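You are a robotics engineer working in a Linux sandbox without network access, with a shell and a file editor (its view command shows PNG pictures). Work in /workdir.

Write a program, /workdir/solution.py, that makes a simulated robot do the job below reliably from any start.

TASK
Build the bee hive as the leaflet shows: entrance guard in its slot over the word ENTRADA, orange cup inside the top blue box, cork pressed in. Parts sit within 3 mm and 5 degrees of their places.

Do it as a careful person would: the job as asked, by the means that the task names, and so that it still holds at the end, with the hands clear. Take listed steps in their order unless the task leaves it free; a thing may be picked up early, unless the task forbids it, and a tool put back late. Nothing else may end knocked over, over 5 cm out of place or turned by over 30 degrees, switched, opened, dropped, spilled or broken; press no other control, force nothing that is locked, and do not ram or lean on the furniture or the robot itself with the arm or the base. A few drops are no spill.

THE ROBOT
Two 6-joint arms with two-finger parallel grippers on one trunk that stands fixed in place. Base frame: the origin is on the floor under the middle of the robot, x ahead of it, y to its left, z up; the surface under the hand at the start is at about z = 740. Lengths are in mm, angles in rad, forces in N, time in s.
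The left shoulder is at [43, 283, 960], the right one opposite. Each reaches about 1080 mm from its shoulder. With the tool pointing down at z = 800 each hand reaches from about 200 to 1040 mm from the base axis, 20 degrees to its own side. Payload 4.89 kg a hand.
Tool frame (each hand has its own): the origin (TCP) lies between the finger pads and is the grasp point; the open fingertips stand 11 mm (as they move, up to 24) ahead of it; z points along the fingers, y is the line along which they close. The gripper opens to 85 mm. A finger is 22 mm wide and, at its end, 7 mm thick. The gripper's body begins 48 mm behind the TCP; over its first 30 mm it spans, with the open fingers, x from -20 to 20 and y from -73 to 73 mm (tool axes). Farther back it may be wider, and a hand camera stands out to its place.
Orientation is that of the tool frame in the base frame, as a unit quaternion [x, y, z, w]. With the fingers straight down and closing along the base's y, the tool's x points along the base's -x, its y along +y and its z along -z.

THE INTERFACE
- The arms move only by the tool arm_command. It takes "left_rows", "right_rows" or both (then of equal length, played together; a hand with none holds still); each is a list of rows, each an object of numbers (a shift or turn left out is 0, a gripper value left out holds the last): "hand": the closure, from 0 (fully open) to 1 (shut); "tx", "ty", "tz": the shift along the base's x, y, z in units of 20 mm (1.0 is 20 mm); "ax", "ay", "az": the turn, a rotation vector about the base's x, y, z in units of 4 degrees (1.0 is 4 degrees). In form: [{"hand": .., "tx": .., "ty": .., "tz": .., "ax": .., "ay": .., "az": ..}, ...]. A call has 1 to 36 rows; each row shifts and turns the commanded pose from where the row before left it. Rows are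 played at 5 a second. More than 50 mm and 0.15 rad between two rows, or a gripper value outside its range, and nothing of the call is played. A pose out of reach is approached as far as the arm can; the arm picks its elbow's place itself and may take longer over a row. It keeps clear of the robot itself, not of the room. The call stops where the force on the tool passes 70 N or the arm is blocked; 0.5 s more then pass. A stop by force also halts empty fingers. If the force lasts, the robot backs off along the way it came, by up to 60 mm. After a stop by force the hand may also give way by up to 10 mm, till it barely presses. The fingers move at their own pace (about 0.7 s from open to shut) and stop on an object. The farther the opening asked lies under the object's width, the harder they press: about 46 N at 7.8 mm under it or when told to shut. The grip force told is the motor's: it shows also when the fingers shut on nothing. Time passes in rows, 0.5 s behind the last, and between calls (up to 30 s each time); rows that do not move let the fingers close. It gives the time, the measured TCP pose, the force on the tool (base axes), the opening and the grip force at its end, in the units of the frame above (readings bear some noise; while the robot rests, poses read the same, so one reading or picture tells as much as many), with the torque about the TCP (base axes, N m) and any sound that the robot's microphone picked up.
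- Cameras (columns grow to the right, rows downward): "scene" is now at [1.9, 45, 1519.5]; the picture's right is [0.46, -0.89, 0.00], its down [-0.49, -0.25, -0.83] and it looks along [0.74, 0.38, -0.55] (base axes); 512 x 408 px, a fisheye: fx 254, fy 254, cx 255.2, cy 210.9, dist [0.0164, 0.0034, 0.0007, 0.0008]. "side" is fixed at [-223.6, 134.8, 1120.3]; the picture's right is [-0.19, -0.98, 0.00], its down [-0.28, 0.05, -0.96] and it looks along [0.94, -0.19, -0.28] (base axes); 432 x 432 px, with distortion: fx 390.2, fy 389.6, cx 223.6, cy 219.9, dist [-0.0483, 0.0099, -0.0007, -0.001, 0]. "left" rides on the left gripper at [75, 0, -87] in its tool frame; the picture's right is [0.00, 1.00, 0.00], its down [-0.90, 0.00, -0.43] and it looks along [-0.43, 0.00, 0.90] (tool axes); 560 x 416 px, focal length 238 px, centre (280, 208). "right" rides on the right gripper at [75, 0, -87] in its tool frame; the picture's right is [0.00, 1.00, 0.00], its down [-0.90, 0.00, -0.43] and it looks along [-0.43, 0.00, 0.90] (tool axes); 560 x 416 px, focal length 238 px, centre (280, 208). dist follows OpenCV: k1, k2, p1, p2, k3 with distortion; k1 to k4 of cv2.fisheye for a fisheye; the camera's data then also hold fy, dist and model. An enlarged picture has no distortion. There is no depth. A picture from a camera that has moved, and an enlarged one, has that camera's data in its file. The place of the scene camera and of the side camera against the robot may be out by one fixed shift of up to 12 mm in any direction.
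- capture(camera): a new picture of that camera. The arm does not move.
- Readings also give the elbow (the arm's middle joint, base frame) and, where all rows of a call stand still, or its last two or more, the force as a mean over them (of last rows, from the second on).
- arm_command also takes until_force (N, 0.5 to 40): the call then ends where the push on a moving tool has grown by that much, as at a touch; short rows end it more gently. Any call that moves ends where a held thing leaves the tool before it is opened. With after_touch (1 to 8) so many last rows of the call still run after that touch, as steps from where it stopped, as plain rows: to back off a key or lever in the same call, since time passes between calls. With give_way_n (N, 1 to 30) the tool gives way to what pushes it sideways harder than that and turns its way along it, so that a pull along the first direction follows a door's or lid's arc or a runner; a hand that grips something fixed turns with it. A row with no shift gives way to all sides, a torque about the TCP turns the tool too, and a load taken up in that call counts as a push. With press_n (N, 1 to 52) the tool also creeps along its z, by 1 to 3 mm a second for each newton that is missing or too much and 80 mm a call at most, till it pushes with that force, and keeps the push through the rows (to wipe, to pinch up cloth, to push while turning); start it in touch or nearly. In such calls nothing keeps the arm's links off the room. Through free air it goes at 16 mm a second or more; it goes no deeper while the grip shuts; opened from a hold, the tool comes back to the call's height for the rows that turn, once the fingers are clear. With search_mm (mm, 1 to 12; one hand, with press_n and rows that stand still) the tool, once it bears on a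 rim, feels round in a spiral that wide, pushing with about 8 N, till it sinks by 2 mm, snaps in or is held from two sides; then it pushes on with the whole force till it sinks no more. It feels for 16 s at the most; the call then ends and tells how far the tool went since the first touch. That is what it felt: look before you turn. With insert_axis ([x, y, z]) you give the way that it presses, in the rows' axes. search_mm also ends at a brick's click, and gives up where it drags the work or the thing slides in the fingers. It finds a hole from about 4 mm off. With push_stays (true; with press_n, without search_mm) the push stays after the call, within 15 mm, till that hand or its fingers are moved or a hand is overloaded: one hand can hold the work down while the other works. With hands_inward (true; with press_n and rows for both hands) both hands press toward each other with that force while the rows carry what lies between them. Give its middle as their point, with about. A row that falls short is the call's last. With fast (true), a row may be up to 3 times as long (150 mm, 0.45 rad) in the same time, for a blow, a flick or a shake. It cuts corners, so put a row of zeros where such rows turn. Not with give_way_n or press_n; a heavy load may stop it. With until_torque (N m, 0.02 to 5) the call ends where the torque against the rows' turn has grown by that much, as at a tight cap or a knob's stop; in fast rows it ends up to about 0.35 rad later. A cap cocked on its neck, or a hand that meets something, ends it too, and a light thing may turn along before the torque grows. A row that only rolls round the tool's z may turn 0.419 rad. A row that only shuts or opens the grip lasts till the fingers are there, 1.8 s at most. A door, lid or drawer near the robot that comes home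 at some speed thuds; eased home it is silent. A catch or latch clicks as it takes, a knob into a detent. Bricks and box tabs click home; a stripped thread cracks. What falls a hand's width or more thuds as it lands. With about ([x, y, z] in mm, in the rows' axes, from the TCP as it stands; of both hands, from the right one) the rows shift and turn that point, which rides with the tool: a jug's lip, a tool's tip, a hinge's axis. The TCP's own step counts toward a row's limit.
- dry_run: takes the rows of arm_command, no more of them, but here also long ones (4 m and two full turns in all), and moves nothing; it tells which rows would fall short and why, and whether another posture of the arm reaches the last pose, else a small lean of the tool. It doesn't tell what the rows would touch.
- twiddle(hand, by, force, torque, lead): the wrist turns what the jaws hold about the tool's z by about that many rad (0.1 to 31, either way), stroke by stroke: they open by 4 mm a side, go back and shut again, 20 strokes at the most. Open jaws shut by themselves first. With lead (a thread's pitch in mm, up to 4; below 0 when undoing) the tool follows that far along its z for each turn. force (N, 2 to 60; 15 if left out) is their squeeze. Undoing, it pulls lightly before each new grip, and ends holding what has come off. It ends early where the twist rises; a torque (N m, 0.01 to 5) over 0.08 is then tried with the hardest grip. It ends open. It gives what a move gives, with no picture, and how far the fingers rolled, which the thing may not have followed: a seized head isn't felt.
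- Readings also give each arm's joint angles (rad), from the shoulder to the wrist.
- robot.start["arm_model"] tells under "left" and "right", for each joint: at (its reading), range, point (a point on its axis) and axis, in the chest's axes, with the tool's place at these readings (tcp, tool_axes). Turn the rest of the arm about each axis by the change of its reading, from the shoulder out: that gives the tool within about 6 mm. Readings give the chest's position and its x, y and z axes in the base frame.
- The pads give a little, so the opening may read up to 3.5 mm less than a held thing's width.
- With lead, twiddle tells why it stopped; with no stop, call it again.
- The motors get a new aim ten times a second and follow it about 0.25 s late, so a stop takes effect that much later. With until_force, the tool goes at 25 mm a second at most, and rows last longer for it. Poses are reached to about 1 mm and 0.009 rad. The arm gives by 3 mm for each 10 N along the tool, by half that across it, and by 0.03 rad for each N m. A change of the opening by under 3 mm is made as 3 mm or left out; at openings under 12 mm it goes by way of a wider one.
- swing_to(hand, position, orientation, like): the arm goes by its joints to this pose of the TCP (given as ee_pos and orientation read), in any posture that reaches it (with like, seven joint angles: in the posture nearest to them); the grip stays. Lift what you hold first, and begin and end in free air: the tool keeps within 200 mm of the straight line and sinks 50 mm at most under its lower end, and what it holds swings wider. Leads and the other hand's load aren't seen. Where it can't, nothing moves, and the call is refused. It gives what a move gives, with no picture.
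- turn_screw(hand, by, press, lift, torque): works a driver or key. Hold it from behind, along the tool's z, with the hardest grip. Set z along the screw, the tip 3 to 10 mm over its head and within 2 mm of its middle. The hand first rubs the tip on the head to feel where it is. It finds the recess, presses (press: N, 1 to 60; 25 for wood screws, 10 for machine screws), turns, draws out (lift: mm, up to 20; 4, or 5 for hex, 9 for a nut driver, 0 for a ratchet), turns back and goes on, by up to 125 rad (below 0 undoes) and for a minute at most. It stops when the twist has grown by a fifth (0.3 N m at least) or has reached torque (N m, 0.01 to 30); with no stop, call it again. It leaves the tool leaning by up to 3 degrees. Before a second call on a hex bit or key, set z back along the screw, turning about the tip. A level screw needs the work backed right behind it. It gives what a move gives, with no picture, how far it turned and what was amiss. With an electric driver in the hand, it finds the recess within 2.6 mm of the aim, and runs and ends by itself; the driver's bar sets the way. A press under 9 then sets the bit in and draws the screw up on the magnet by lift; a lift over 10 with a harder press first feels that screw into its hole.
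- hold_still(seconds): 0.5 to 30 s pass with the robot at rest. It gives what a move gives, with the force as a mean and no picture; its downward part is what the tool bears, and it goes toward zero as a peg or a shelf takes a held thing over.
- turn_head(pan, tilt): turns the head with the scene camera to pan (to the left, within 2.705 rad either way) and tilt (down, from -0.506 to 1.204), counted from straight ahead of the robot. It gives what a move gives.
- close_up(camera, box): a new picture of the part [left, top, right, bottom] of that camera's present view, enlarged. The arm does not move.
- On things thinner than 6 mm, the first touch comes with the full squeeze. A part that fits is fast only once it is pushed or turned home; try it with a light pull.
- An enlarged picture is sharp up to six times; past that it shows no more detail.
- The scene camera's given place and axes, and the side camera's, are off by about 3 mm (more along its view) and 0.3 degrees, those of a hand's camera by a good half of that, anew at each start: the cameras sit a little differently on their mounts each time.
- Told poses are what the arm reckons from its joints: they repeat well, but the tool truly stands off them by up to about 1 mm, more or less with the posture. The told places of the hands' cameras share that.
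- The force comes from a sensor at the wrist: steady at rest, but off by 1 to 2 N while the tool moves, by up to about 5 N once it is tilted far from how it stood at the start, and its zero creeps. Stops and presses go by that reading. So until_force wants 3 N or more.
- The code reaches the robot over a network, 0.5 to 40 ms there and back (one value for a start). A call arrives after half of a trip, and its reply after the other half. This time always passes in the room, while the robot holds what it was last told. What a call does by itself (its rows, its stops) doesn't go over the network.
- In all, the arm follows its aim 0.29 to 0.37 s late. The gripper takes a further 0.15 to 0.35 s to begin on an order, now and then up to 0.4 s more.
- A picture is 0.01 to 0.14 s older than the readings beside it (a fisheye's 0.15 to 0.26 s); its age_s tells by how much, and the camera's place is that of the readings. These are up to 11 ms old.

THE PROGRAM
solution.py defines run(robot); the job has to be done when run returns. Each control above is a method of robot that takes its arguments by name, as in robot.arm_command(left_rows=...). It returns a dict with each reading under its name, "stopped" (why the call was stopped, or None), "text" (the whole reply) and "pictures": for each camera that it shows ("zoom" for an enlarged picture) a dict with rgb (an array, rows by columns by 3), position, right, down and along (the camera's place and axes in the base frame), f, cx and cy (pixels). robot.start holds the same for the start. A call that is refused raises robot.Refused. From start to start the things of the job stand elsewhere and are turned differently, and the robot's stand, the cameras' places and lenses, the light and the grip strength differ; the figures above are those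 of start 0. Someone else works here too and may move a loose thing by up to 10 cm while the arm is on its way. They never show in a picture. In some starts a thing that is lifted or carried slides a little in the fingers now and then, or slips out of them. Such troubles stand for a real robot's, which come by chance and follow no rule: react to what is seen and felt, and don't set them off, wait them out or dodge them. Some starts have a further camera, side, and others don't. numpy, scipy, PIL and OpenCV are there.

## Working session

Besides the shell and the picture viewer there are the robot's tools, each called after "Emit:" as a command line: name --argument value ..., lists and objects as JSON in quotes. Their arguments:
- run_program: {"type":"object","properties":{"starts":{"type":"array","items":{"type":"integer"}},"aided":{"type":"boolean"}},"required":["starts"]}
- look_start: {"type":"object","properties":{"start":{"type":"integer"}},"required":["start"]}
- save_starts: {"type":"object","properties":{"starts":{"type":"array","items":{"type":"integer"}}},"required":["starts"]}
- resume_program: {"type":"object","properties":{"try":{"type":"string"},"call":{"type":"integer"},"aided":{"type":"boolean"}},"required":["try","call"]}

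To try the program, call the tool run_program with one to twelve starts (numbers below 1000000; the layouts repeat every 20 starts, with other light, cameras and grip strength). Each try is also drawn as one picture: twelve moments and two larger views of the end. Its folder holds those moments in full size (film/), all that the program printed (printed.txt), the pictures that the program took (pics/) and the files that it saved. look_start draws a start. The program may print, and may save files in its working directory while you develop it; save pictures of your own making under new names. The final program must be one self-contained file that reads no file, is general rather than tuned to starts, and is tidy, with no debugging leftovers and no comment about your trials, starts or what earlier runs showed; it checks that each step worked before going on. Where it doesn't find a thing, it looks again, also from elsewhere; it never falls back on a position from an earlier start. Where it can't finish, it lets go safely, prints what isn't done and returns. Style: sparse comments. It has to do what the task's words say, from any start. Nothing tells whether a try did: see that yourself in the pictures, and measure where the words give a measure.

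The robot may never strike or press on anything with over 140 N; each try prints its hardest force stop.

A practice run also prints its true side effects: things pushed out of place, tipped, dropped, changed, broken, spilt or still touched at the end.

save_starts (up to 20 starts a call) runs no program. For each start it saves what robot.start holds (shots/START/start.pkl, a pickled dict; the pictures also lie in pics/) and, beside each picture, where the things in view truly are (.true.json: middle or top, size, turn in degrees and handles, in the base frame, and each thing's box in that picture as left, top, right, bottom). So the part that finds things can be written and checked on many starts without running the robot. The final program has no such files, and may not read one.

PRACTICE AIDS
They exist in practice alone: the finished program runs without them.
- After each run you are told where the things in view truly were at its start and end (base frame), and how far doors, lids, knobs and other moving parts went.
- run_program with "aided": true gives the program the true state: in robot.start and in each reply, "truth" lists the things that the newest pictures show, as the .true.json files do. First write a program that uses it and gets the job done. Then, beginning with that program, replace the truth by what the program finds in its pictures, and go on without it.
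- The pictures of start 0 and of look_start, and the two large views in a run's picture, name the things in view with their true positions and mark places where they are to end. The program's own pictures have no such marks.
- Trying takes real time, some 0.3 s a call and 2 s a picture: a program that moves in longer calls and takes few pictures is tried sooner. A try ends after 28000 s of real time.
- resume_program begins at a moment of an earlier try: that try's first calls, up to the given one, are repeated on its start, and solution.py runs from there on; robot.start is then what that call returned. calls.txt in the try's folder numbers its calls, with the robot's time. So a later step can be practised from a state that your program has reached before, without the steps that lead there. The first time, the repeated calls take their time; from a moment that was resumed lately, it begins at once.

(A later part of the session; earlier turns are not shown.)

```bash
cd /workdir && cat src/20_vision.py
```

```text
# ---------------------------------------------------------------- vision

# Colours against the table's: log red/green and log green/blue, their spread, and
# the span of log brightness.
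TINTS = {
    BASE: ((-0.03, 0.11), 0.06, (0.0, 9)),
    YELLOW: ((-0.03, 0.70), 0.17, (-9, 9)),
    GREEN: ((-0.72, 0.0), 0.20, (-9, 9)),
    BLUE: ((-0.60, -0.60), 0.20, (-9, 9)),
    LID: ((0.46, -0.19), 0.14, (-9, 9)),
    CUP: ((0.24, 0.33), 0.13, (-9, 9)),
    CORK: ((-0.02, 0.12), 0.05, (-0.7, 9)),
    GUARD: ((-0.23, -0.22), 0.09, (-0.2, 9)),
    BLOCK: ((0.0, -0.07), 0.08, (-9, -0.25)),
    LEAFLET: ((-0.23, -0.22), 0.10, (0.0, 9)),
}


def log_colours(rgb):
    level = np.log(cv2.GaussianBlur(rgb.astype(np.float32), (0, 0), 0.9) + 6)
    return np.dstack([level[..., 0] - level[..., 1], level[..., 1] - level[..., 2], level[..., 1]])


def table_colour(rgb):
    """The commonest brown of a picture."""
    colours = log_colours(rgb).reshape(-1, 3)
    counts, a, b = np.histogram2d(*colours[colours[:, 2] > 3.8, :2].T, [42, 55], [[0.16, 0.58], [0.15, 0.70]])
    i, j = np.unravel_index(cv2.GaussianBlur(counts, (0, 0), 2).argmax(), counts.shape)
    return np.array([a[i], b[j]]) + 0.005


def sample(image, pixels):
    pixels = np.asarray(pixels, np.float32)
    return cv2.remap(image, pixels[..., 0], pixels[..., 1], cv2.INTER_LINEAR, borderMode=cv2.BORDER_REPLICATE)


def camera_pose(picture):
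    axes = Rotation.from_matrix(np.c_[picture["right"], picture["down"], picture["along"]])
    return frame(picture["position"], axes.as_matrix())


class View:
    """One picture with its camera; spheres are the robot's own pieces that may be in the way."""

    def __init__(self, picture, brown, correction=LEVEL, spheres=np.zeros((0, 4))):
        self.pose = camera_pose(picture) @ correction
        self.f, self.centre = picture["f"], np.array([picture["cx"], picture["cy"]]) - 0.5
        self.spheres, self.brown = spheres, brown
        self.size = 2 * self.centre + 1
        if "rgb" in picture:
            self.size = np.array(picture["rgb"].shape[1::-1])
            self.rgb = picture["rgb"]  #D
            self.image = cv2.GaussianBlur(picture["rgb"].astype(np.float32), (0, 0), 0.7)
            self.colours = log_colours(picture["rgb"]) - np.float32([*brown, 0])
            table = np.linalg.norm(self.colours[..., :2], axis=2) < 0.04
            self.colours[..., 2] -= np.median(self.colours[table, 2]) if table.mean() > 0.02 else 4.7

    @property
    def eye(self):
        return self.pose[:3, 3]

    def project(self, points):
        local = (np.asarray(points, float) - self.eye) @ self.pose[:3, :3]
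        return self.f * local[..., :2] / np.maximum(local[..., 2:], 1.0) + self.centre

    def scale(self, point):
        """Pixels to the mm at a point."""
        return self.f / max((point - self.eye) @ self.pose[:3, 2], 1.0)

    def in_frame(self, points, border=3):
        pixels = self.project(points)
        return (pixels > border).all(-1) & (pixels < self.size - 1 - border).all(-1)

    def shows(self, points, others):
        """Which points lie in the picture, not behind other things or the robot."""
        shown = self.in_frame(points) & ~others.hide(points, self.eye, -0.05)
        if len(self.spheres):
            rays, centres = points - self.eye, self.spheres[:, :3] - self.eye
            depth = unit(rays) @ centres.T
            miss = (centres ** 2).sum(1) - depth ** 2
            ahead = (depth > 0) & (depth < np.linalg.norm(rays, axis=1)[:, None])
            shown &= ~(ahead & (miss < (self.spheres[:, 3] + 0.4) ** 2)).any(1)
        return shown

    def edges(self, shape, pose, others):
        """Model edge points in sight: place, pixel, normal in the picture, tag; and the share in sight."""
        eye = carry(inverse(pose), self.eye)
        points, tangents, tags = shape.outline(eye)
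        facing = ~own_solids(shape).hide(points, eye)
        points, tangents, tags = carry(pose, points[facing]), tangents[facing] @ pose[:3, :3].T, tags[facing]
        keep = self.shows(points, others)
        points, pixels = points[keep], self.project(points[keep])
        normals = unit(self.project(points + 0.1 * tangents[keep]) - pixels)[:, ::-1] * [1, -1]
        return points, pixels, normals, tags[keep], float(keep.mean())

    def likeness(self, shape, colours):
        """From 0 to 1: how much colours look like the shape's; shade deepens a paint."""
        tint, spread, (dark, bright) = TINTS[shape]
        tint = np.float32(tint)
        depth = np.clip(colours[..., :2] @ tint / (tint @ tint), 1, 1 if shape in (GUARD, LEAFLET, BLOCK) else 2)
        miss = ((colours[..., :2] - depth[..., None] * tint) ** 2).sum(-1) / (spread * depth) ** 2
        light = np.clip(np.minimum(colours[..., 2] - dark, bright - colours[..., 2]) / 0.15 + 0.5, 0, 1)
        return np.exp(-miss / 2) * light

    def profiles(self, pixels, normals, reach):
        """Colours across edges at half-pixel steps, averaged along them."""
        steps = np.arange(-reach - 1, reach + 1.01, 0.5)
        across = pixels[:, None] + steps[:, None] * normals[:, None]
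        along = (normals[:, ::-1] * [1, -1])[:, None]
        return steps, sum(sample(self.image, across + k * along) for k in (-1.5, -0.5, 0.5, 1.5)) / 4

    def steps_near(self, pixels, normals, reach):
        """Offsets and weights of the strongest colour steps across each edge point."""
        steps, profile = self.profiles(pixels, normals, reach)
        slope = np.linalg.norm(profile[:, 2:] - profile[:, :-2], axis=2)
        a, b, c = slope[:, :-2], slope[:, 1:-1], slope[:, 2:]
        offsets = steps[2:-2] + 0.25 * (a - c) / np.minimum(a - 2 * b + c, -1e-6)
        weights = np.where((b >= a) & (b > c), np.clip((b - 2.0) / 4, 0, 1) * b ** 0.3 / 2, 0)
        best = np.argsort(-weights, axis=1)[:, :4]
        return np.take_along_axis(offsets, best, 1), np.take_along_axis(weights, best, 1)


def own_solids(shape, cache={}):
    if shape not in cache:
        cache[shape] = Solids([(shape, LEVEL)])
    return cache[shape]


def lit_skin(shape, pose, eye):
    """Points of a shape's surface that face both the eye and the sky."""
    solids, up = own_solids(shape), pose[2, :3]
    skin = shape.skin[solids.gaps(balls(shape.skin - up, 0), 1) < -0.3]
    return skin[~solids.hide(skin, carry(inverse(pose), eye)) & ~solids.hide(skin, 1000 * up, -1.5)]


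class Fit:
    """A pose and how well a picture bears it out."""

    def __init__(self, view, shape, pose, others):
        self.shape, self.pose = shape, pose
        _, pixels, normals, tags, self.in_sight = view.edges(shape, pose, others)
        self.edge = self.colour = self.evidence = self.rails = 0.0
        if len(pixels) < 8:
            self.in_sight = 0.0
            return
        tolerance = max(1.0, 0.35 * view.scale(pose[:3, 3]))
        offsets, weights = view.steps_near(pixels, normals, 2 * tolerance + 1)
        support = np.minimum(weights * 1.5, 1) * np.exp(-(offsets / tolerance) ** 4 / 2)
        hit = support.max(1)
        self.rails = float((hit[tags == "rail"] - 0.5).sum())
        seam = tags == "seam"
        if seam.any():
            steps, profile = view.profiles(pixels[seam], normals[seam], 2 + tolerance)
            shade = np.log(profile.sum(2) + 10)
            dip = np.minimum(shade[:, 0], shade[:, -1]) - shade[:, np.abs(steps) <= tolerance].min(1)
            hit[seam] = np.clip(dip / 0.05, 0, 1)
        crowd = np.exp(-((pixels[:, None] - pixels) ** 2).sum(2) / 4).sum(1)
        weight = np.where(tags == "weak", 0.4, 1.0) / crowd
        self.edge = float(np.average(hit, weights=np.where(seam, 1e-6, weight)))
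        self.evidence = float(((hit - 0.6) * weight).sum()) * 1.25
        skin = carry(pose, lit_skin(shape, pose, view.eye))
        skin = skin[view.shows(skin, others)]
        if len(skin):
            self.colour = float(view.likeness(shape, sample(view.colours, view.project(skin)[None])).mean())
        if shape in (GUARD, CORK):
            middle, a = carry(pose, shape.middle), np.arange(24) * np.pi / 12
            halo = middle + 1.25 * shape.radius * np.c_[np.cos(a), np.sin(a)] @ view.pose[:3, :2].T
            self.colour *= 1 - float(view.likeness(shape, sample(view.colours, view.project(halo)[None])).mean())

    @property
    def good(self):
        return self.in_sight > 0.25 and self.edge > 0.55 and self.colour > 0.3

    @property
    def sure(self):
        return self.good and self.edge > 0.7

    @property
    def crisp(self):
        """The edges alone leave no doubt, whatever the shade does to the colour."""
        return self.in_sight > 0.25 and self.edge > 0.82

    @property
    def certain(self):
        return self.good and self.edge > 0.85 and self.in_sight > 0.5

    @property
    def merit(self):
        return self.evidence * min(1.0, 0.4 + self.colour) if self.good else self.edge + self.colour - 100


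def refine(view, shape, pose, others, slack, reach, axes=np.eye(3)):
    """Pulls a pose onto the picture's edges within reach mm.

    slack is how far it may be off in mm and degrees along and about the three axes.
    """
    prior = np.diag(1 / np.r_[slack[:3], np.radians(slack[3:])] ** 2)
    total = np.zeros(6)
    scale = view.scale(carry(pose, shape.middle))
    finest = max(0.8, 0.25 * scale)
    widths = np.maximum(np.array([0.55, 0.3, 0.12, 0]) * min(reach * scale, 60), finest)
    for width, next_width in zip(widths, [*widths[1:], finest]):
        points, pixels, normals, tags, _ = view.edges(shape, pose, others)
        if len(points) < 8:
            break
        middle = carry(pose, shape.middle)
        offsets, weights = view.steps_near(pixels, normals, 2 * width + 1)
        weights *= np.select([tags == "seam", tags == "weak"], [0, 0.4], 1)[:, None]
        local = (points - view.eye) @ view.pose[:3, :3]
        pull = np.c_[normals, -(normals * local[:, :2]).sum(1) / local[:, 2]] * view.f / local[:, 2:]
        pull = pull @ view.pose[:3, :3].T
        jacobian = np.c_[pull @ axes, np.cross(points - middle, pull) @ axes]
        step = np.zeros(6)
        for sigma in np.geomspace(width, next_width, 5):
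            trust = weights * np.exp(-((offsets - (jacobian @ step)[:, None]) / sigma) ** 2 / 2)
            mass = trust.sum(1) + 1e-9
            weighted = jacobian.T * mass / (mass + 0.25) / (sigma ** 2 + finest ** 2)
            step = np.linalg.solve(weighted @ jacobian + prior,
                                   weighted @ ((trust * offsets).sum(1) / mass) - prior @ total)
        total += step
        pose = frame(middle + axes @ step[:3], spin(axes @ step[3:])) @ frame(-middle) @ pose
    return Fit(view, shape, pose, others)


FREE_SLACK = np.array([8, 8, 8, 6, 6, 8])


def flat_slack(rise=0.5):
    return np.array([15, 15, rise, 0.1, 0.1, 15])


def best_reading(view, fit, others):
    """Of the turns of a part that look nearly the same, the one that the picture speaks for."""
    fits = [fit] + [Fit(view, fit.shape, fit.pose @ other, others) for other in fit.shape.lookalikes[1:]]
    return max(fits, key=lambda f: f.merit + 1.5 * (f is fit))


def match_near(view, shape, spot, others, span, rise=0.5, fallen=False):
    """Searches all turns and ways of resting within span mm of a spot on a level surface."""
    cell = max(1.0, shape.radius / (18 if fallen else 32))
    middle = spot + shape.middle
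    zoom = min(1.0, 1 / (cell * view.scale(middle)))
    pitch = max(1, round(1.5 * cell * zoom * view.scale(middle)))
    far = math.ceil(span * view.scale(middle) * zoom / pitch)
    half = int(1.7 * shape.radius * view.scale(middle) * zoom) + far * pitch + 4
    corner = view.project(middle) - half / zoom
    grid = np.dstack(np.meshgrid(*[np.arange(2 * half + 1)] * 2)) / zoom + corner
    blur = max(0.3, 0.45 / zoom)
    chip = sample(cv2.GaussianBlur(view.image, (0, 0), blur), grid)
    tint = sample(cv2.GaussianBlur(view.likeness(shape, view.colours), (0, 0), blur), grid)
    gx, gy = (cv2.Sobel(chip, cv2.CV_32F, *order) / 8 for order in ((1, 0), (0, 1)))
    strength = np.sqrt((gx * gx + gy * gy).sum(2))
    response = []
    for a in np.arange(12) * np.pi / 12:
        across = np.linalg.norm(gx * math.cos(a) + gy * math.sin(a), axis=2)
        across = np.float32((across / (strength + 1e-3)) ** 4 * across / (across + 9))
        response.append(cv2.GaussianBlur(cv2.dilate(across, np.ones((pitch + 1 - pitch % 2,) * 2)), (0, 0), 0.7))
    response = np.array(response)
    shifts = np.array(list(itertools.product(range(-far, far + 1), repeat=2))) * pitch

    def cells(pixels):
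        index = np.clip(np.rint((pixels - corner) * zoom).astype(int)[:, None] + shifts, 0, 2 * half)
        return index[..., 1], index[..., 0]

    found, nothing = [], Solids([])
    for rest in shape.tumbles if fallen else shape.rests:
        if shape.round:
            yaws = [0] if abs(rest[2, 2]) > 0.99 else range(0, 360, 15)
        elif fallen:
            yaws = range(0, 360, 12)
        else:
            yaws = np.arange(0, 360 // (len(shape.twins) * len(shape.lookalikes)), 12 if shape is GUARD else 4.5)
        for yaw in np.add.outer(yaws, [0, 90, 180, 270] if shape is BASE else [0]).ravel():
            pose = frame(spot) @ turn(Z, yaw) @ rest
            _, pixels, normals, tags, _ = view.edges(shape, pose, nothing)
            skin = lit_skin(shape, pose, view.eye)
            if len(pixels) < 8 or not len(skin):
                continue
            use = (tags != "seam") & (tags != "rail")
            bins = np.rint(np.arctan2(normals[use, 1], normals[use, 0]) * 12 / np.pi).astype(int) % 12
            score = response[(bins[:, None], *cells(pixels[use]))].mean(0)
            score *= 0.3 + tint[cells(view.project(carry(pose, skin)))].mean(0)
            found.append((score.max(), pose, shifts[score.argmax()] / zoom))
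    fits = []
    for _, pose, shift in sorted(found, key=lambda f: -f[0])[:30 if fallen else 12 if shape is GUARD else 5]:
        centre = carry(pose, shape.middle)
        ray = view.pose[:3, :3] @ np.r_[(view.project(centre) + shift - view.centre) / view.f, 1]
        pose = shifted(pose, view.eye + ray * (centre - view.eye)[2] / ray[2] - centre)
        reach = max(2.5 * cell, 3 / view.scale(middle))
        if fallen:
            pose = refine(view, shape, pose, others, 2 * FREE_SLACK, reach).pose
        fits.append(refine(view, shape, pose, others, FREE_SLACK if fallen else flat_slack(rise), reach))
    return max((best_reading(view, fit, others) for fit in fits), key=lambda f: f.merit, default=None)


def search(view, shape, others, level, centre, span, rise=0.5, count=1, fallen=False):
    """Looks for a shape within span mm of centre; if it has fallen, also aslant or on other things."""
    cell = max(3.0, shape.radius / 12)
    offsets = np.arange(-span, span + 1, cell)
    table = np.dstack([*np.meshgrid(centre[0] + offsets, centre[1] + offsets), np.full((len(offsets),) * 2, level)])
    spots = tinted_spots(view, shape, others, table, cell)[:count + (1 if fallen else 4)]
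    if fallen:
        heights = np.float32([400 - others.sink(row + 400 * Z, level) for row in table])
        heights = cv2.dilate(heights, np.ones((13 if shape.radius > 40 else 1,) * 2))
        tops = tinted_spots(view, shape, others, table + heights[..., None] * Z, cell)
        spots += [spot for spot in tops if spot[2] > level + 4][:count + 1]
    fits = [match_near(view, shape, spot, others, 0.5 * shape.radius + 8, rise, fallen) for spot in spots]
    fits = [fit for fit in fits if fit and fit.good and is_borne(shape, fit.pose, others, level, 4 + 2 * rise + 6 * fallen)]
    return sorted(fits, key=lambda f: -f.merit * f.colour)


def is_borne(shape, pose, others, level, slack):
    """Whether a shape would touch the table or another thing, and be inside neither."""
    return abs(min(others.room_for(shape, pose), shape.lowest(pose) - level)) < slack


def tinted_spots(view, shape, others, ground, cell):
    """Points of a grid over which a picture has a patch of the shape's colour, the strongest first."""
    points = ground + 0.6 * shape.height * Z
    tint = sample(view.likeness(shape, view.colours), view.project(points)) * view.in_frame(points, 0)
    busy = np.flatnonzero(tint > 0.05)
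    for chunk in np.array_split(busy, len(busy) // 3000 + 1):
        tint.flat[chunk[others.hide(points.reshape(-1, 3)[chunk], view.eye, 5.0)]] = 0
    sigma = 0.5 * shape.radius / cell
    blob = cv2.GaussianBlur(tint, (0, 0), sigma)
    least = max(0.05, 0.25 * blob.max())
    if shape.radius < 40:
        blob, least = blob - 2.3 * cv2.GaussianBlur(tint, (0, 0), 2.5 * sigma), 0.012
    peaks = np.argwhere((blob >= cv2.dilate(blob, np.ones((2 * round(1.5 * sigma) + 1,) * 2))) & (blob > least))
    return [ground[i, j] for i, j in sorted(peaks, key=lambda p: -blob[tuple(p)])]


def find_leaflet(views, near):
    """The stand of the leaflet near a point of the table: white inside its rim and not outside."""
    rim, along = LEAFLET.points[::2], LEAFLET.tangents[::2]
    inward = rim.mean(0) - rim
    inward = unit(inward - along * (inward * along).sum(1, keepdims=True))
    best = (0.0, near, heading(near) - 90)
    for step, count, turns in ((24, 20, 12), (8, 5, 4), (2.5, 4, 4)):
        _, centre, middle_yaw = best
        offsets = np.arange(-count, count + 1) * step
        spots = centre + np.array(list(itertools.product(offsets, offsets, [0])))
        whites = [cv2.GaussianBlur(v.likeness(LEAFLET, v.colours), (0, 0), 0.4 * step * v.scale(near)) for v in views]
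        best = (0.0, centre, middle_yaw)
        for yaw in middle_yaw + np.arange(-turns, turns + 1) * step / 4:
            inside, outside = (carry(turn(Z, yaw), rim + k * (0.7 * step + 2) * inward) + spots[:, None] for k in (1, -1))
            score = sum(((sample(white, v.project(inside)) - sample(white, v.project(outside))) * v.in_frame(outside)).mean(1)
                        for v, white in zip(views, whites))
            best = max(best, (score.max(), spots[score.argmax()], yaw), key=lambda b: b[0])
    return frame(best[1]) @ turn(Z, best[2]) if best[0] > 0.25 else None
```

```bash
cd /workdir && cat src/40_arm.py src/50_hand.py src/60_world.py
```

```text
# ---------------------------------------------------------------- kinematics

class Arm:
    """Closed-form kinematics of one arm, elbow up, in its own six angles."""

    def __init__(self, start, hand):
        model = start["arm_model"][hand]
        point, axis = np.array(model["point"]), np.array(model["axis"])
        self.root = point[0] + start["chest position"]
        across = unit(axis[1])
        flat = point - np.outer(point @ across, across)
        self.upper, self.fore = np.linalg.norm(flat[3] - flat[1]), np.linalg.norm(flat[4] - flat[3])
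        self.offset = (point[6] - point[0]) @ across
        self.fore_offset = (point[4] - point[0]) @ across
        self.wrist = abs((point[6] - point[5]) @ axis[5])
        self.tool = abs((np.array(model["tcp"]) - point[5]) @ axis[6])
        self.roll_limit = model["range"][6][1] - 0.07

    def solve(self, pose):
        """Angles for a tool pose and the reach to spare in mm (below 0: out of reach)."""
        along = pose[:3, 2]
        centre = pose[:3, 3] - self.tool * along - self.root
        swing = math.atan2(centre[1], centre[0]) - math.asin(self.offset / max(math.hypot(*centre[:2]), 250))
        out = np.array([math.cos(swing), math.sin(swing), 0])
        across = np.array([-out[1], out[0], 0])
        pitch = math.atan2(along @ out, -along[2])
        link = out * math.cos(pitch) + Z * math.sin(pitch)
        r, h = (centre - self.wrist * link) @ out, (centre - self.wrist * link)[2]
        span = math.hypot(r, h)
        bend = math.acos(np.clip((span ** 2 - self.upper ** 2 - self.fore ** 2) / (2 * self.upper * self.fore), -1, 1))
        rise = math.atan2(h, r) + math.atan2(self.fore * math.sin(bend), self.upper + self.fore * math.cos(bend))
        lean = math.asin(np.clip(along @ across, -1, 1))
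        roll = math.atan2(pose[:3, 1] @ link, -pose[:3, 0] @ link)
        spare = min(self.upper + self.fore - span, span - 240, 500 * (self.roll_limit - abs(roll)),
                    500 * (1.15 - abs(lean)), 500 * (1.35 - abs(pitch)))
        return np.array([swing, rise, bend, pitch, lean, roll]), spare

    def place(self, angles):
        """Tool pose, and the arm's links as spheres (x, y, z, radius)."""
        swing, rise, bend, pitch, lean, roll = angles
        out = np.array([math.cos(swing), math.sin(swing), 0])
        across = np.array([-out[1], out[0], 0])

        def ray(angle):
            return out * math.cos(angle) + Z * math.sin(angle)

        elbow = self.root + self.upper * ray(rise) + self.fore_offset * across
        first = elbow + self.fore * ray(rise - bend)
        second = first + (self.offset - self.fore_offset) * across
        link = ray(pitch)
        along = ray(pitch - math.pi / 2) * math.cos(lean) + across * math.sin(lean)
        x = -link * math.cos(roll) - np.cross(along, link) * math.sin(roll)
        third = second + self.wrist * link
        pose = frame(third + self.tool * along, np.c_[x, np.cross(along, x), along])
        beyond = unit(first - second)
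        links = np.vstack([np.linspace(elbow, first, 8), np.linspace(first + 20 * beyond, second, 4),
                           np.linspace(second - 20 * link, third, 4)])
        return pose, balls(links, 48)



DOWN = frame(rotation=np.diag([-1.0, 1.0, -1.0]))
OPEN = 85.0
HOUSING = np.vstack([balls(itertools.product([-10, 10], [-22, -7, 7, 22], [-60]), 12),
                     balls(itertools.product([0], [-18, 0, 18], [-73]), 20),
                     balls(itertools.product([0], [-40, -20, 0, 20, 40], [-92]), 20),
                     balls(itertools.product([0], [0], range(-112, -311, -33)), 40),
                     balls([(-42, 0, -102)], 17)])
CAMERA = np.vstack([balls([(80, 0, -99)], 22), balls([(52, 0, -104)], 16)])


def fingertip(opening):
    """How far the fingertips stand ahead of the TCP."""
    return math.sqrt(57.15 ** 2 - (opening / 2 - 4.9) ** 2) - 32.3


def pads(opening):
    half, tip = opening / 2, fingertip(opening)
    return np.vstack([balls(itertools.product([-7.8, -2.6, 2.6, 7.8], [-half - 3.5, half + 3.5], [tip - 3.3]), 3.5),
                      balls(itertools.product([-4.5, 4.5], [-half - 7, half + 7], tip - np.array([12, 21, 30])), 7)])


def knuckles(opening):
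    half, tip = opening / 2, fingertip(opening)
    outer = np.linspace((0, half + 22, tip - 48), (0, 52 + 0.1 * opening, -64 - 0.3 * opening), 4)
    inner = np.linspace((0, half + 9, tip - 43), (0, 14, -58), 4)
    one = np.vstack([balls(outer + k * 4 * X, 11) for k in (-1, 1)] + [balls(inner + k * 11 * X, 8) for k in (-1, 1)]
                    + [balls([(0, half + 12, tip - 42)], 11)])
    return np.vstack([one, one * [1, -1, 1, 1]])


# ---------------------------------------------------------------- one hand

class Trouble(Exception):
    """A step went wrong in a way that calls for a fresh look."""


class Hand:
    def __init__(self, robot, readings, name):
        self.robot, self.readings, self.name = robot, readings, name
        self.arm = Arm(readings, name)
        self.lens = {key: value for key, value in readings["pictures"][name].items() if key != "rgb"}
        self.mount = inverse(self.pose) @ camera_pose(self.lens)
        self.correction, self.base = LEVEL, None
        self.park = frame((420, 470 if name == "left" else -470, 1090)) @ DOWN
        self.load, self.hold, self.width = None, None, None

    @property
    def pose(self):
        return frame(self.readings[self.name + "_ee_pos"],
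                     Rotation.from_quat(self.readings[self.name + "_orientation"]).as_matrix())

    @property
    def force(self):
        return np.array(self.readings[self.name + "_ft_force"])

    @property
    def opening(self):
        return float(np.clip(self.readings[self.name + "_finger_gap"], 0, OPEN))

    def grips(self, width):
        return width - 4 < self.opening < width + 2.5 and self.readings[self.name + "_grip_force"] > 4

    def command(self, rows, **options):
        """Plays rows; tells whether they ran to their end."""
        reply = self.robot.arm_command(**{self.name + "_rows": rows}, **options)
        self.readings.update(reply)
        if reply["stopped"] and "as much as was asked" not in reply["stopped"]: trace("STOP", self.name, reply["stopped"][:110], self.force, self.pose[:3, 3], reply["time"])  #D
        return not reply["stopped"]

    def follow(self, poses, step=40.0, **options):
        rows, at = [], self.pose
        for pose in poses:
            distance, angle = difference(at, pose)
            count = max(1, math.ceil(distance / step), math.ceil(angle / 7.5))
            change = np.r_[(pose[:3, 3] - at[:3, 3]) / 20, np.degrees(turn_vector(pose[:3, :3] @ at[:3, :3].T)) / 4]
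            rows += [dict(zip(("tx", "ty", "tz", "ax", "ay", "az"), (change / count).tolist()))] * count
            at = pose
        return all(self.command(rows[k:k + 36], **options) for k in range(0, len(rows), 36))

    def rise(self, height, step=12.0):
        return self.follow([shifted(self.pose, height * Z)], step)

    def set_opening(self, opening):
        self.command([{"hand": float(np.clip(1 - opening / OPEN, 0, 1))}] * 3)

    def let_go(self, opening):
        self.set_opening(opening)
        self.load = None

    def in_the_way(self, tool):
        return moved(tool, np.vstack([pads(self.opening), knuckles(self.opening), HOUSING[:11]]))

    def preview(self, tool):
        """The view that the camera would have, without its picture."""
        view = View(self.lens, None, spheres=self.in_the_way(tool))
        view.pose = tool @ self.mount @ self.correction
        return view

    def look(self, brown, point=None, radius=None):
        """A picture, enlarged round a point if one is given, and the tool's pose for it."""
        if point is None:
            picture = self.robot.capture(camera=self.name)["pictures"][self.name]
        else:
            view = self.preview(self.pose)
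            half = np.minimum(max(radius * view.scale(point), 40) * view.size / view.size[1], view.size / 2)
            middle = np.clip(view.project(point), half, view.size - half)
            box = [round(float(edge)) for edge in (*(middle - half), *(middle + half))]
            picture = self.robot.close_up(camera=self.name, box=box)["pictures"]["zoom"]
        tool = camera_pose(picture) @ inverse(self.mount)
        view = View(picture, table_colour(picture["rgb"]) if brown is None else brown, self.correction, self.in_the_way(tool))
        view.tool = tool
        if self.load:
            self.load.pose = tool @ self.hold
        return view


# ---------------------------------------------------------------- what stands where

class Thing:
    def __init__(self, shape):
        self.shape, self.pose = shape, None
        self.placed = self.lost = self.fallen = self.front_seen = False
        self.not_at, self.vetted, self.seen_by = [], None, None

    @property
    def middle(self):
        return carry(self.pose, self.shape.middle)

    @property
    def top(self):
        return carry(self.pose, self.shape.points)[:, 2].max()


class World:
    def __init__(self):
        self.level = 740.0
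        self.things = [Thing(shape) for shape in (YELLOW, GREEN, BLUE, BLUE, LID, BASE, LEAFLET, BLOCK, CUP, CORK, GUARD)]
        self.posts, self.ground, self.brink = [], np.zeros((0, 3)), np.zeros((0, 2))
        self.head_error = np.zeros(3)

    def all(self, shape):
        return [thing for thing in self.things if thing.shape is shape]

    def one(self, shape):
        return self.all(shape)[0]

    def placed(self, *without):
        return [(t.shape, t.pose) for t in self.things if t.pose is not None and t not in without]

    def solids(self, *without):
        return Solids(self.placed(*without))

    def find(self, thing, views):
        """Searches pictures of the whole table for a thing."""
        base = self.one(BASE)
        centre = np.array([750.0, 0, self.level]) if base.pose is None else base.pose[:3, 3]
        if thing.shape is LEAFLET:
            thing.pose = find_leaflet(views, centre)
            return
        others = self.solids(thing)
        rise = 2 if self.head_error.any() else 5
        fits = [fit for view in views for fallen in {False, thing.fallen}
                for fit in search(view, thing.shape, others, self.level, centre, 640, rise, 2, fallen)
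                if all(np.linalg.norm(fit.pose[:3, 3] - spot) > 30 for spot in thing.not_at)]
        fit = max(fits, key=lambda f: f.merit * f.colour, default=None)
        thing.front_seen = bool(fit) and fit.rails > 5
        trace("find", thing.shape.name, fit)  #D
        thing.pose = fit and fit.pose

    def move_base(self, pose):
        """Takes a better measure of the base; the first one also shows the error of the head camera."""
        base = self.one(BASE)
        if not self.head_error.any():
            self.head_error = pose[:3, 3] - base.pose[:3, 3]
            for thing in self.things:
                if thing.pose is not None:
                    thing.pose = self.on_table(thing.shape, shifted(thing.pose, self.head_error * [1, 1, thing.shape is not LEAFLET]))
        base.pose = pose

    def on_table(self, shape, pose):
        rest = max(shape.rests, key=lambda r: r[2, :3] @ pose[2, :3])
        return shifted(pose, Z * (self.level + rest[2, 3] - pose[2, 3]))

    def slack(self, thing):
        """How far off a thing's pose may be: more where it does not simply lie on the table."""
        tilt = min(angle_between(rest[2, :3], thing.pose[2, :3]) for rest in thing.shape.rests)
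        return flat_slack(0.8) if tilt < 2 and abs(thing.shape.lowest(thing.pose) - self.level) < 2.5 else FREE_SLACK / 2

    def inland(self, point):
        """How far a point is from the table's edge and from unknown things."""
        return np.linalg.norm(self.brink - point[:2], axis=1).min(initial=500)

    def map_table(self, views):
        """Notes where the table is free, and where something unknown stands on it."""
        cell, offsets = 10.0, np.arange(-700, 701, 10.0)
        base = self.one(BASE).pose[:3, 3]
        points = np.dstack([*np.meshgrid(base[0] + offsets, base[1] + offsets), np.full((len(offsets),) * 2, self.level)])
        bare, seen = np.zeros((2, *points.shape[:2]), bool)
        for view in views:
            colours = sample(view.colours, view.project(points))
            bare |= view.in_frame(points) & (np.linalg.norm(colours[..., :2], axis=2) < 0.11) & (colours[..., 2] > -0.7)
            seen |= view.in_frame(points)
        known, solids = np.zeros_like(bare), self.solids()
        for row, line in zip(known, points):
            row[:] = solids.hide(line + Z, views[0].eye, 7.0)

        def morph(mask, operation, size):
            disc = cv2.getStructuringElement(cv2.MORPH_ELLIPSE, (2 * round(size / cell / 2) + 1,) * 2)
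            return cv2.morphologyEx(mask.astype(np.uint8), operation, disc) > 0

        free = morph(bare | known, cv2.MORPH_OPEN, 20)
        unknown = morph(morph(free, cv2.MORPH_CLOSE, 140) & seen & ~free, cv2.MORPH_OPEN, 20)
        self.posts = [(POST, frame(point)) for point in points[::2, ::2][unknown[::2, ::2]]]
        free = morph(free, cv2.MORPH_CLOSE, 20) & ~unknown
        self.brink = points[morph(free, cv2.MORPH_DILATE, 20) & ~free][:, :2]
        self.ground = points[::3, ::3][morph(free, cv2.MORPH_ERODE, 100)[::3, ::3]]
```

```bash
cd /workdir && cat src/70_plan.py
```

```text
# ---------------------------------------------------------------- grasps

class Grasp:
    """The tool in a part's frame, given by the point between the shut fingertips."""

    def __init__(self, tips, rotation, width, opening, squeeze, cost=0.0):
        self.pose = frame(tips) @ rotation @ frame(-Z * fingertip(width))
        self.width, self.opening, self.squeeze, self.cost = width, opening, squeeze, cost


def corner_dip(tilt):
    return 11 * abs(math.sin(math.radians(tilt)))


def wall_grasps(shape):
    for quarter, flip, tilt in itertools.product(range(4), (0, 180), (0, -12, 12, -24, 24, -36, 36, -48, 48)):
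        side = turn(Z, 90 * quarter)
        tips = carry(side, (0, -(OUTER + INNER) / 2, shape.height - 25 + corner_dip(tilt)))
        yield Grasp(tips, side @ turn(Z, flip) @ DOWN @ turn(Y, tilt), OUTER - INNER, 40, 0)


def cleat_grasps():
    for x, flip, tilt in itertools.product((-44, 44), (90, -90), (0, -10, 10, -20, 20, -35, 35, -50, 50)):
        yield Grasp((x, 0, 24.5 + corner_dip(tilt)), turn(Z, flip) @ DOWN @ turn(Y, tilt), 16, 38, 0)


def round_grasps(height, past, width, squeeze):
    for yaw, tilt in itertools.product(range(0, 360, 15), (0, 15, 30, 45, 60, 90, 120, 135, 150, 180)):
        for sign in (1, -1) if 0 < tilt < 180 else (1,):
            rotation = turn(Z, yaw) @ DOWN @ turn(Y, sign * tilt)
            reach = past if tilt % 90 == 0 else past - 0.55 * corner_dip(min(tilt % 90, 45))
            yield Grasp(height * Z + reach * rotation[:3, 2], rotation, width, width + 15, squeeze)


def guard_grasps():
    for flip, tilt in itertools.product((90, -90), (-20, -10, 0, 10, 19, 28, 38, 50)):
        yield Grasp((0, -2.5, 30.5), turn(X, -tilt) @ turn(Z, flip) @ DOWN, 40, 56, 36, 0.8 * (flip > 0))
    for flip, tilt in itertools.product((90, -90), (-32, -42)):
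        yield Grasp((0, 0.3 - corner_dip(90 + tilt), 33), turn(X, -tilt) @ turn(Z, flip) @ DOWN, 40, 54, 36, 2)
    for flip, quarter, tilt in itertools.product((90, -90), range(4), (70, 90, 110)):
        rotation = turn(Y, 90 * quarter) @ turn(X, -tilt) @ turn(Z, flip) @ DOWN
        width = 44 if quarter % 2 else 40
        yield Grasp(22 * Z + 4 * rotation[:3, 2], rotation, width, width + 14, width - 4, 3)
    for flip, corner in itertools.product((0, 180), (45, 135, 225, 315)):
        rotation = turn(Y, corner) @ turn(Z, flip) @ DOWN
        yield Grasp(22 * Z - 14 * rotation[:3, 2], rotation, 4, 20, 0, 3)


def own_room(shape, grasp):
    spheres = np.vstack([pads(grasp.opening), knuckles(grasp.opening), HOUSING, CAMERA])
    return own_solids(shape).gaps(moved(grasp.pose, spheres)).min()


GRASPS = {shape: [grasp for grasp in grasps if own_room(shape, grasp) > 2] for shape, grasps in (
    (YELLOW, wall_grasps(YELLOW)), (GREEN, wall_grasps(GREEN)), (BLUE, wall_grasps(BLUE)), (LID, cleat_grasps()),
    (CUP, round_grasps(16, 7, 36, 33)), (CORK, round_grasps(18.5, 6, 24, 16)), (GUARD, guard_grasps()))}


# ---------------------------------------------------------------- planning

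LOOSE_HEIGHT = 62.0


def body(opening, cache={}):
    """The gripper's spheres with their safety margins, and the room that each would like beyond."""
    opening = round(opening)
    if opening not in cache:
        groups = ((pads(opening), 1, 6), (knuckles(opening), 3, 14), (HOUSING, 6, 25), (CAMERA, 6, 25))
        cache[opening] = (np.vstack([spheres + [0, 0, 0, margin] for spheres, margin, _ in groups]),
                          np.concatenate([np.full(len(spheres), wish) for spheres, _, wish in groups]))
    return cache[opening]


def laden(hand):
    """The spheres of a gripper and its load."""
    own = body(hand.opening)[0]
    return np.vstack([own, balls(carry(hand.hold, hand.load.shape.points[::2]), 3)]) if hand.load else own


def lean(pose):
    return angle_between(pose[:3, 2], -Z)


class Plan:
    def __init__(self, cost, hand, grasp, goal, drop):
        self.cost, self.hand, self.grasp, self.goal, self.drop = cost, hand, grasp, goal, drop
        self.later = None


class Planner:
    """Judges poses and paths of a hand among the given things."""

    def __init__(self, world, placed):
        self.level, self.solids = world.level, Solids(placed)
        self.unknown, self.inland = Solids(world.posts), world.inland

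    def gaps(self, spheres):
        return np.minimum(self.solids.gaps(spheres), spheres[:, 2] - spheres[:, 3] - self.level)

    @staticmethod
    def spheres(hand, angles, own):
        pose, links = hand.arm.place(angles)
        return np.vstack([moved(pose, own), links + [0, 0, 0, 12]])

    def strain(self, hand, pose, opening):
        """How awkward a pose is; infinite where it is out of reach or touches something."""
        angles, spare = hand.arm.solve(pose)
        if spare < 3 or lean(pose) > 62:
            return np.inf
        own, wish = body(opening)
        spheres = self.spheres(hand, angles, own)
        gaps = self.gaps(spheres)
        if gaps.min() < 0:
            return np.inf
        cramped = 1 - min(1.0, (gaps[:len(own)] / wish).min(), gaps[len(own):].min() / 40)
        unknown = max(0.0, 1 - self.unknown.gaps(spheres, 30).min() / 30)
        return (3 * cramped ** 2 + 3 * min(unknown, 2) ** 2 + 2 * max(0, 1 - spare / 60) ** 2 + (lean(pose) / 35) ** 2
                + (angles[0] / 1.2) ** 2 + (angles[5] / 3) ** 2 / 2 + max(0, 1 - (hand.arm.roll_limit - abs(angles[5])) / 0.5))

    def line(self, hand, a, b, own):
        """Gaps of each sphere at steps along a straight move, or None out of reach."""
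        count = max(1, math.ceil(difference(a, b)[0] / 14))
        solved = [hand.arm.solve(between(a, b, k / count)) for k in range(count + 1)]
        if min(spare for _, spare in solved[1:]) < 2:
            return None
        return self.gaps(np.vstack([self.spheres(hand, angles, own) for angles, _ in solved])).reshape(count + 1, -1)

    def can_rise(self, hand, pose, opening, height):
        gaps = self.line(hand, pose, shifted(pose, height * Z), body(opening)[0])
        return gaps is not None and gaps.min() >= 0

    def hover(self, thing, grasp):
        """The pose over a grasp from which the thing is looked at."""
        pose = thing.pose @ grasp.pose
        lowest = carry(pose, pads(grasp.opening)[:, :3])[:, 2].min() - 4
        return shifted(pose, Z * (max(thing.top + 18, self.level + LOOSE_HEIGHT + 6) - lowest))

    def transfer(self, hands, thing, goals, most_drop=0.0, rise=45.0):
        """The best hand, grasp and goal for moving a thing."""
        options, known = [], {}
        for hand, grasp in itertools.product(hands, GRASPS[thing.shape]):
            cost = grasp.cost + self.strain(hand, thing.pose @ grasp.pose, grasp.opening)
            for goal in goals if cost < np.inf else ():
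                pose = goal @ grasp.pose
                key = hand, np.rint(pose[:3] * [50, 50, 50, 2] + 0.01).astype(int).tobytes()
                if key not in known:
                    known[key] = self.release(hand, pose, grasp, most_drop)
                if known[key][0] < np.inf:
                    options.append(Plan(cost + known[key][0], hand, grasp, goal, known[key][1]))
        for plan in sorted(options, key=lambda p: p.cost)[:200]:
            pick, opening = thing.pose @ plan.grasp.pose, plan.grasp.opening
            height = (self.hover(thing, plan.grasp) - pick)[2, 3]
            if (self.can_rise(plan.hand, pick, opening, height)
                    and self.can_rise(plan.hand, shifted(plan.goal @ plan.grasp.pose, plan.drop * Z), opening, rise)):
                return plan
        return None

    def release(self, hand, pose, grasp, most_drop):
        """The lowest height over a pose, up to most_drop, at which the hand has room, with its strain."""
        if not most_drop:
            return self.strain(hand, pose, grasp.opening), 0.0
        strain = self.strain(hand, shifted(pose, (most_drop + 4) * Z), grasp.opening)
        for drop in np.arange(0, most_drop + 0.1) if strain < np.inf else ():
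            if all(self.strain(hand, shifted(pose, drop * Z), w) < np.inf for w in (grasp.width, grasp.opening)):
                return strain + (drop / 16) ** 2, drop
        return np.inf, 0.0

    def exits(self, hand, pose, own):
        """Poses over this one that a straight move reaches, with the way's length."""
        inward = unit((hand.arm.root - pose[:3, 3]) * [1, 1, 0])
        found = [(0.0, pose)]
        for rise in (25, 55, 100, 160, 230, 310):
            for pull in (0, 0.25 * rise, 0.6 * rise, 1.2 * rise):
                via = shifted(pose, rise * Z + pull * inward)
                gaps = self.line(hand, pose, via, own)
                if gaps is not None and (gaps >= np.minimum(gaps[0] - 1.5, 0)).all():
                    found.append((rise + pull, via))
                    break
        return found

    def route(self, hand, goal):
        """Legs of a free path, each a list of poses; high enough to pass over any loose part."""
        own, start = laden(hand), hand.pose
        pairs = sorted(itertools.product(self.exits(hand, start, own), self.exits(hand, goal, own)),
                       key=lambda pair: pair[0][0] + pair[1][0])
        for wary, room in ((True, 14), (True, 4), (False, 4)):
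            for (out, a), (back, b) in pairs:
                first, last = hand.arm.solve(a)[0], hand.arm.solve(b)[0]
                count = max(1, math.ceil(np.abs((last - first) * [1000, 900, 700, 350, 350, 150]).max() / 20))
                path = np.linspace(first, last, count + 1)
                if all(self.is_free(hand, path[k::4], own, room, wary) for k in range(min(4, len(path)))):
                    sweep = [hand.arm.place(angles)[0] for angles in path[2:-1:2]] + [b]
                    return [[a]] * bool(out) + [sweep] + [[goal]] * bool(back)
        return None

    def beside(self, hand, goal):
        """Poses that lead from low beside a high goal up and across to it."""
        own, ways = laden(hand), [(np.inf, [goal])]
        sink = moved(goal, own)[:, 2].min() - self.level - LOOSE_HEIGHT - 10
        for yaw, distance in itertools.product(range(0, 360, 30), range(90, 220, 30)) if sink > 30 else ():
            high = shifted(goal, distance * turn(Z, yaw)[:3, 0])
            low = shifted(high, -sink * Z)
            up = self.line(hand, high, low, own)
            if up is not None and up.min() > 12 and self.unknown.gaps(moved(low, own)).min() > 5:
                across = self.line(hand, goal, high, own)
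                if across is not None and across.min() > 4:
                    under = np.r_[carry(low @ hand.hold, hand.load.shape.middle)[:2], self.level + 20]
                    hazard = 4 * max(0, 150 - self.inland(under)) - 2 * self.solids.gaps(balls(under, hand.load.shape.radius), 20)[0]
                    ways.append((2 * distance + hazard + difference(hand.pose, low)[0], [low, high, goal]))
        return min(ways, key=lambda way: way[0])[1]

    def is_free(self, hand, path, own, room, wary):
        spheres = np.vstack([self.spheres(hand, angles, own) for angles in path])
        return ((spheres[:, 2] - spheres[:, 3]).min() > self.level + LOOSE_HEIGHT - 2
                and self.solids.gaps(spheres, room + 1).min() > room
                and not (wary and self.unknown.gaps(spheres, room + 1).min() < room))

    def vantages(self, hands, thing, others, rotations=None, distances=(1.0,)):
        """Poses from which a hand camera sees a thing well, the best first."""
        reach = 60 + 0.8 * thing.shape.radius
        found = []
        for hand in hands:
            spots = [(35, 0, reach * distance) for distance in distances]
            if hand.load:
                spots = itertools.product((20, 65, 110), (0, -70, 70, -130, 130), (reach * 0.75, reach * 1.1, reach * 1.5))
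            turns = rotations or [turn(Z, yaw) @ turn(Y, -tilt) @ DOWN
                                  for yaw in range(0, 360, 30) for tilt in (0, 20, 40)]
            for rotation, spot in itertools.product(turns, spots):
                pose = frame(thing.middle) @ frame(rotation=rotation[:3, :3]) @ frame(-np.array(spot))
                strain = self.strain(hand, pose, hand.opening)
                solids = Solids(others + ([(hand.load.shape, pose @ hand.hold)] if hand.load else []))
                if strain == np.inf or (hand.load and self.gaps(balls(
                        carry(pose @ hand.hold, hand.load.shape.points), 20)).min() < 0):
                    continue
                view = hand.preview(pose)
                in_sight = view.edges(thing.shape, thing.pose, solids)[4]
                distance = np.linalg.norm(view.eye - thing.middle)
                turned = difference(pose, rotations[0])[1] if rotations else 0
                found.append((0.5 * strain + 6 * (1 - in_sight) + distance / 100 + turned / 30, hand, pose))
        return [(hand, pose) for _, hand, pose in sorted(found, key=lambda f: f[0])]
```

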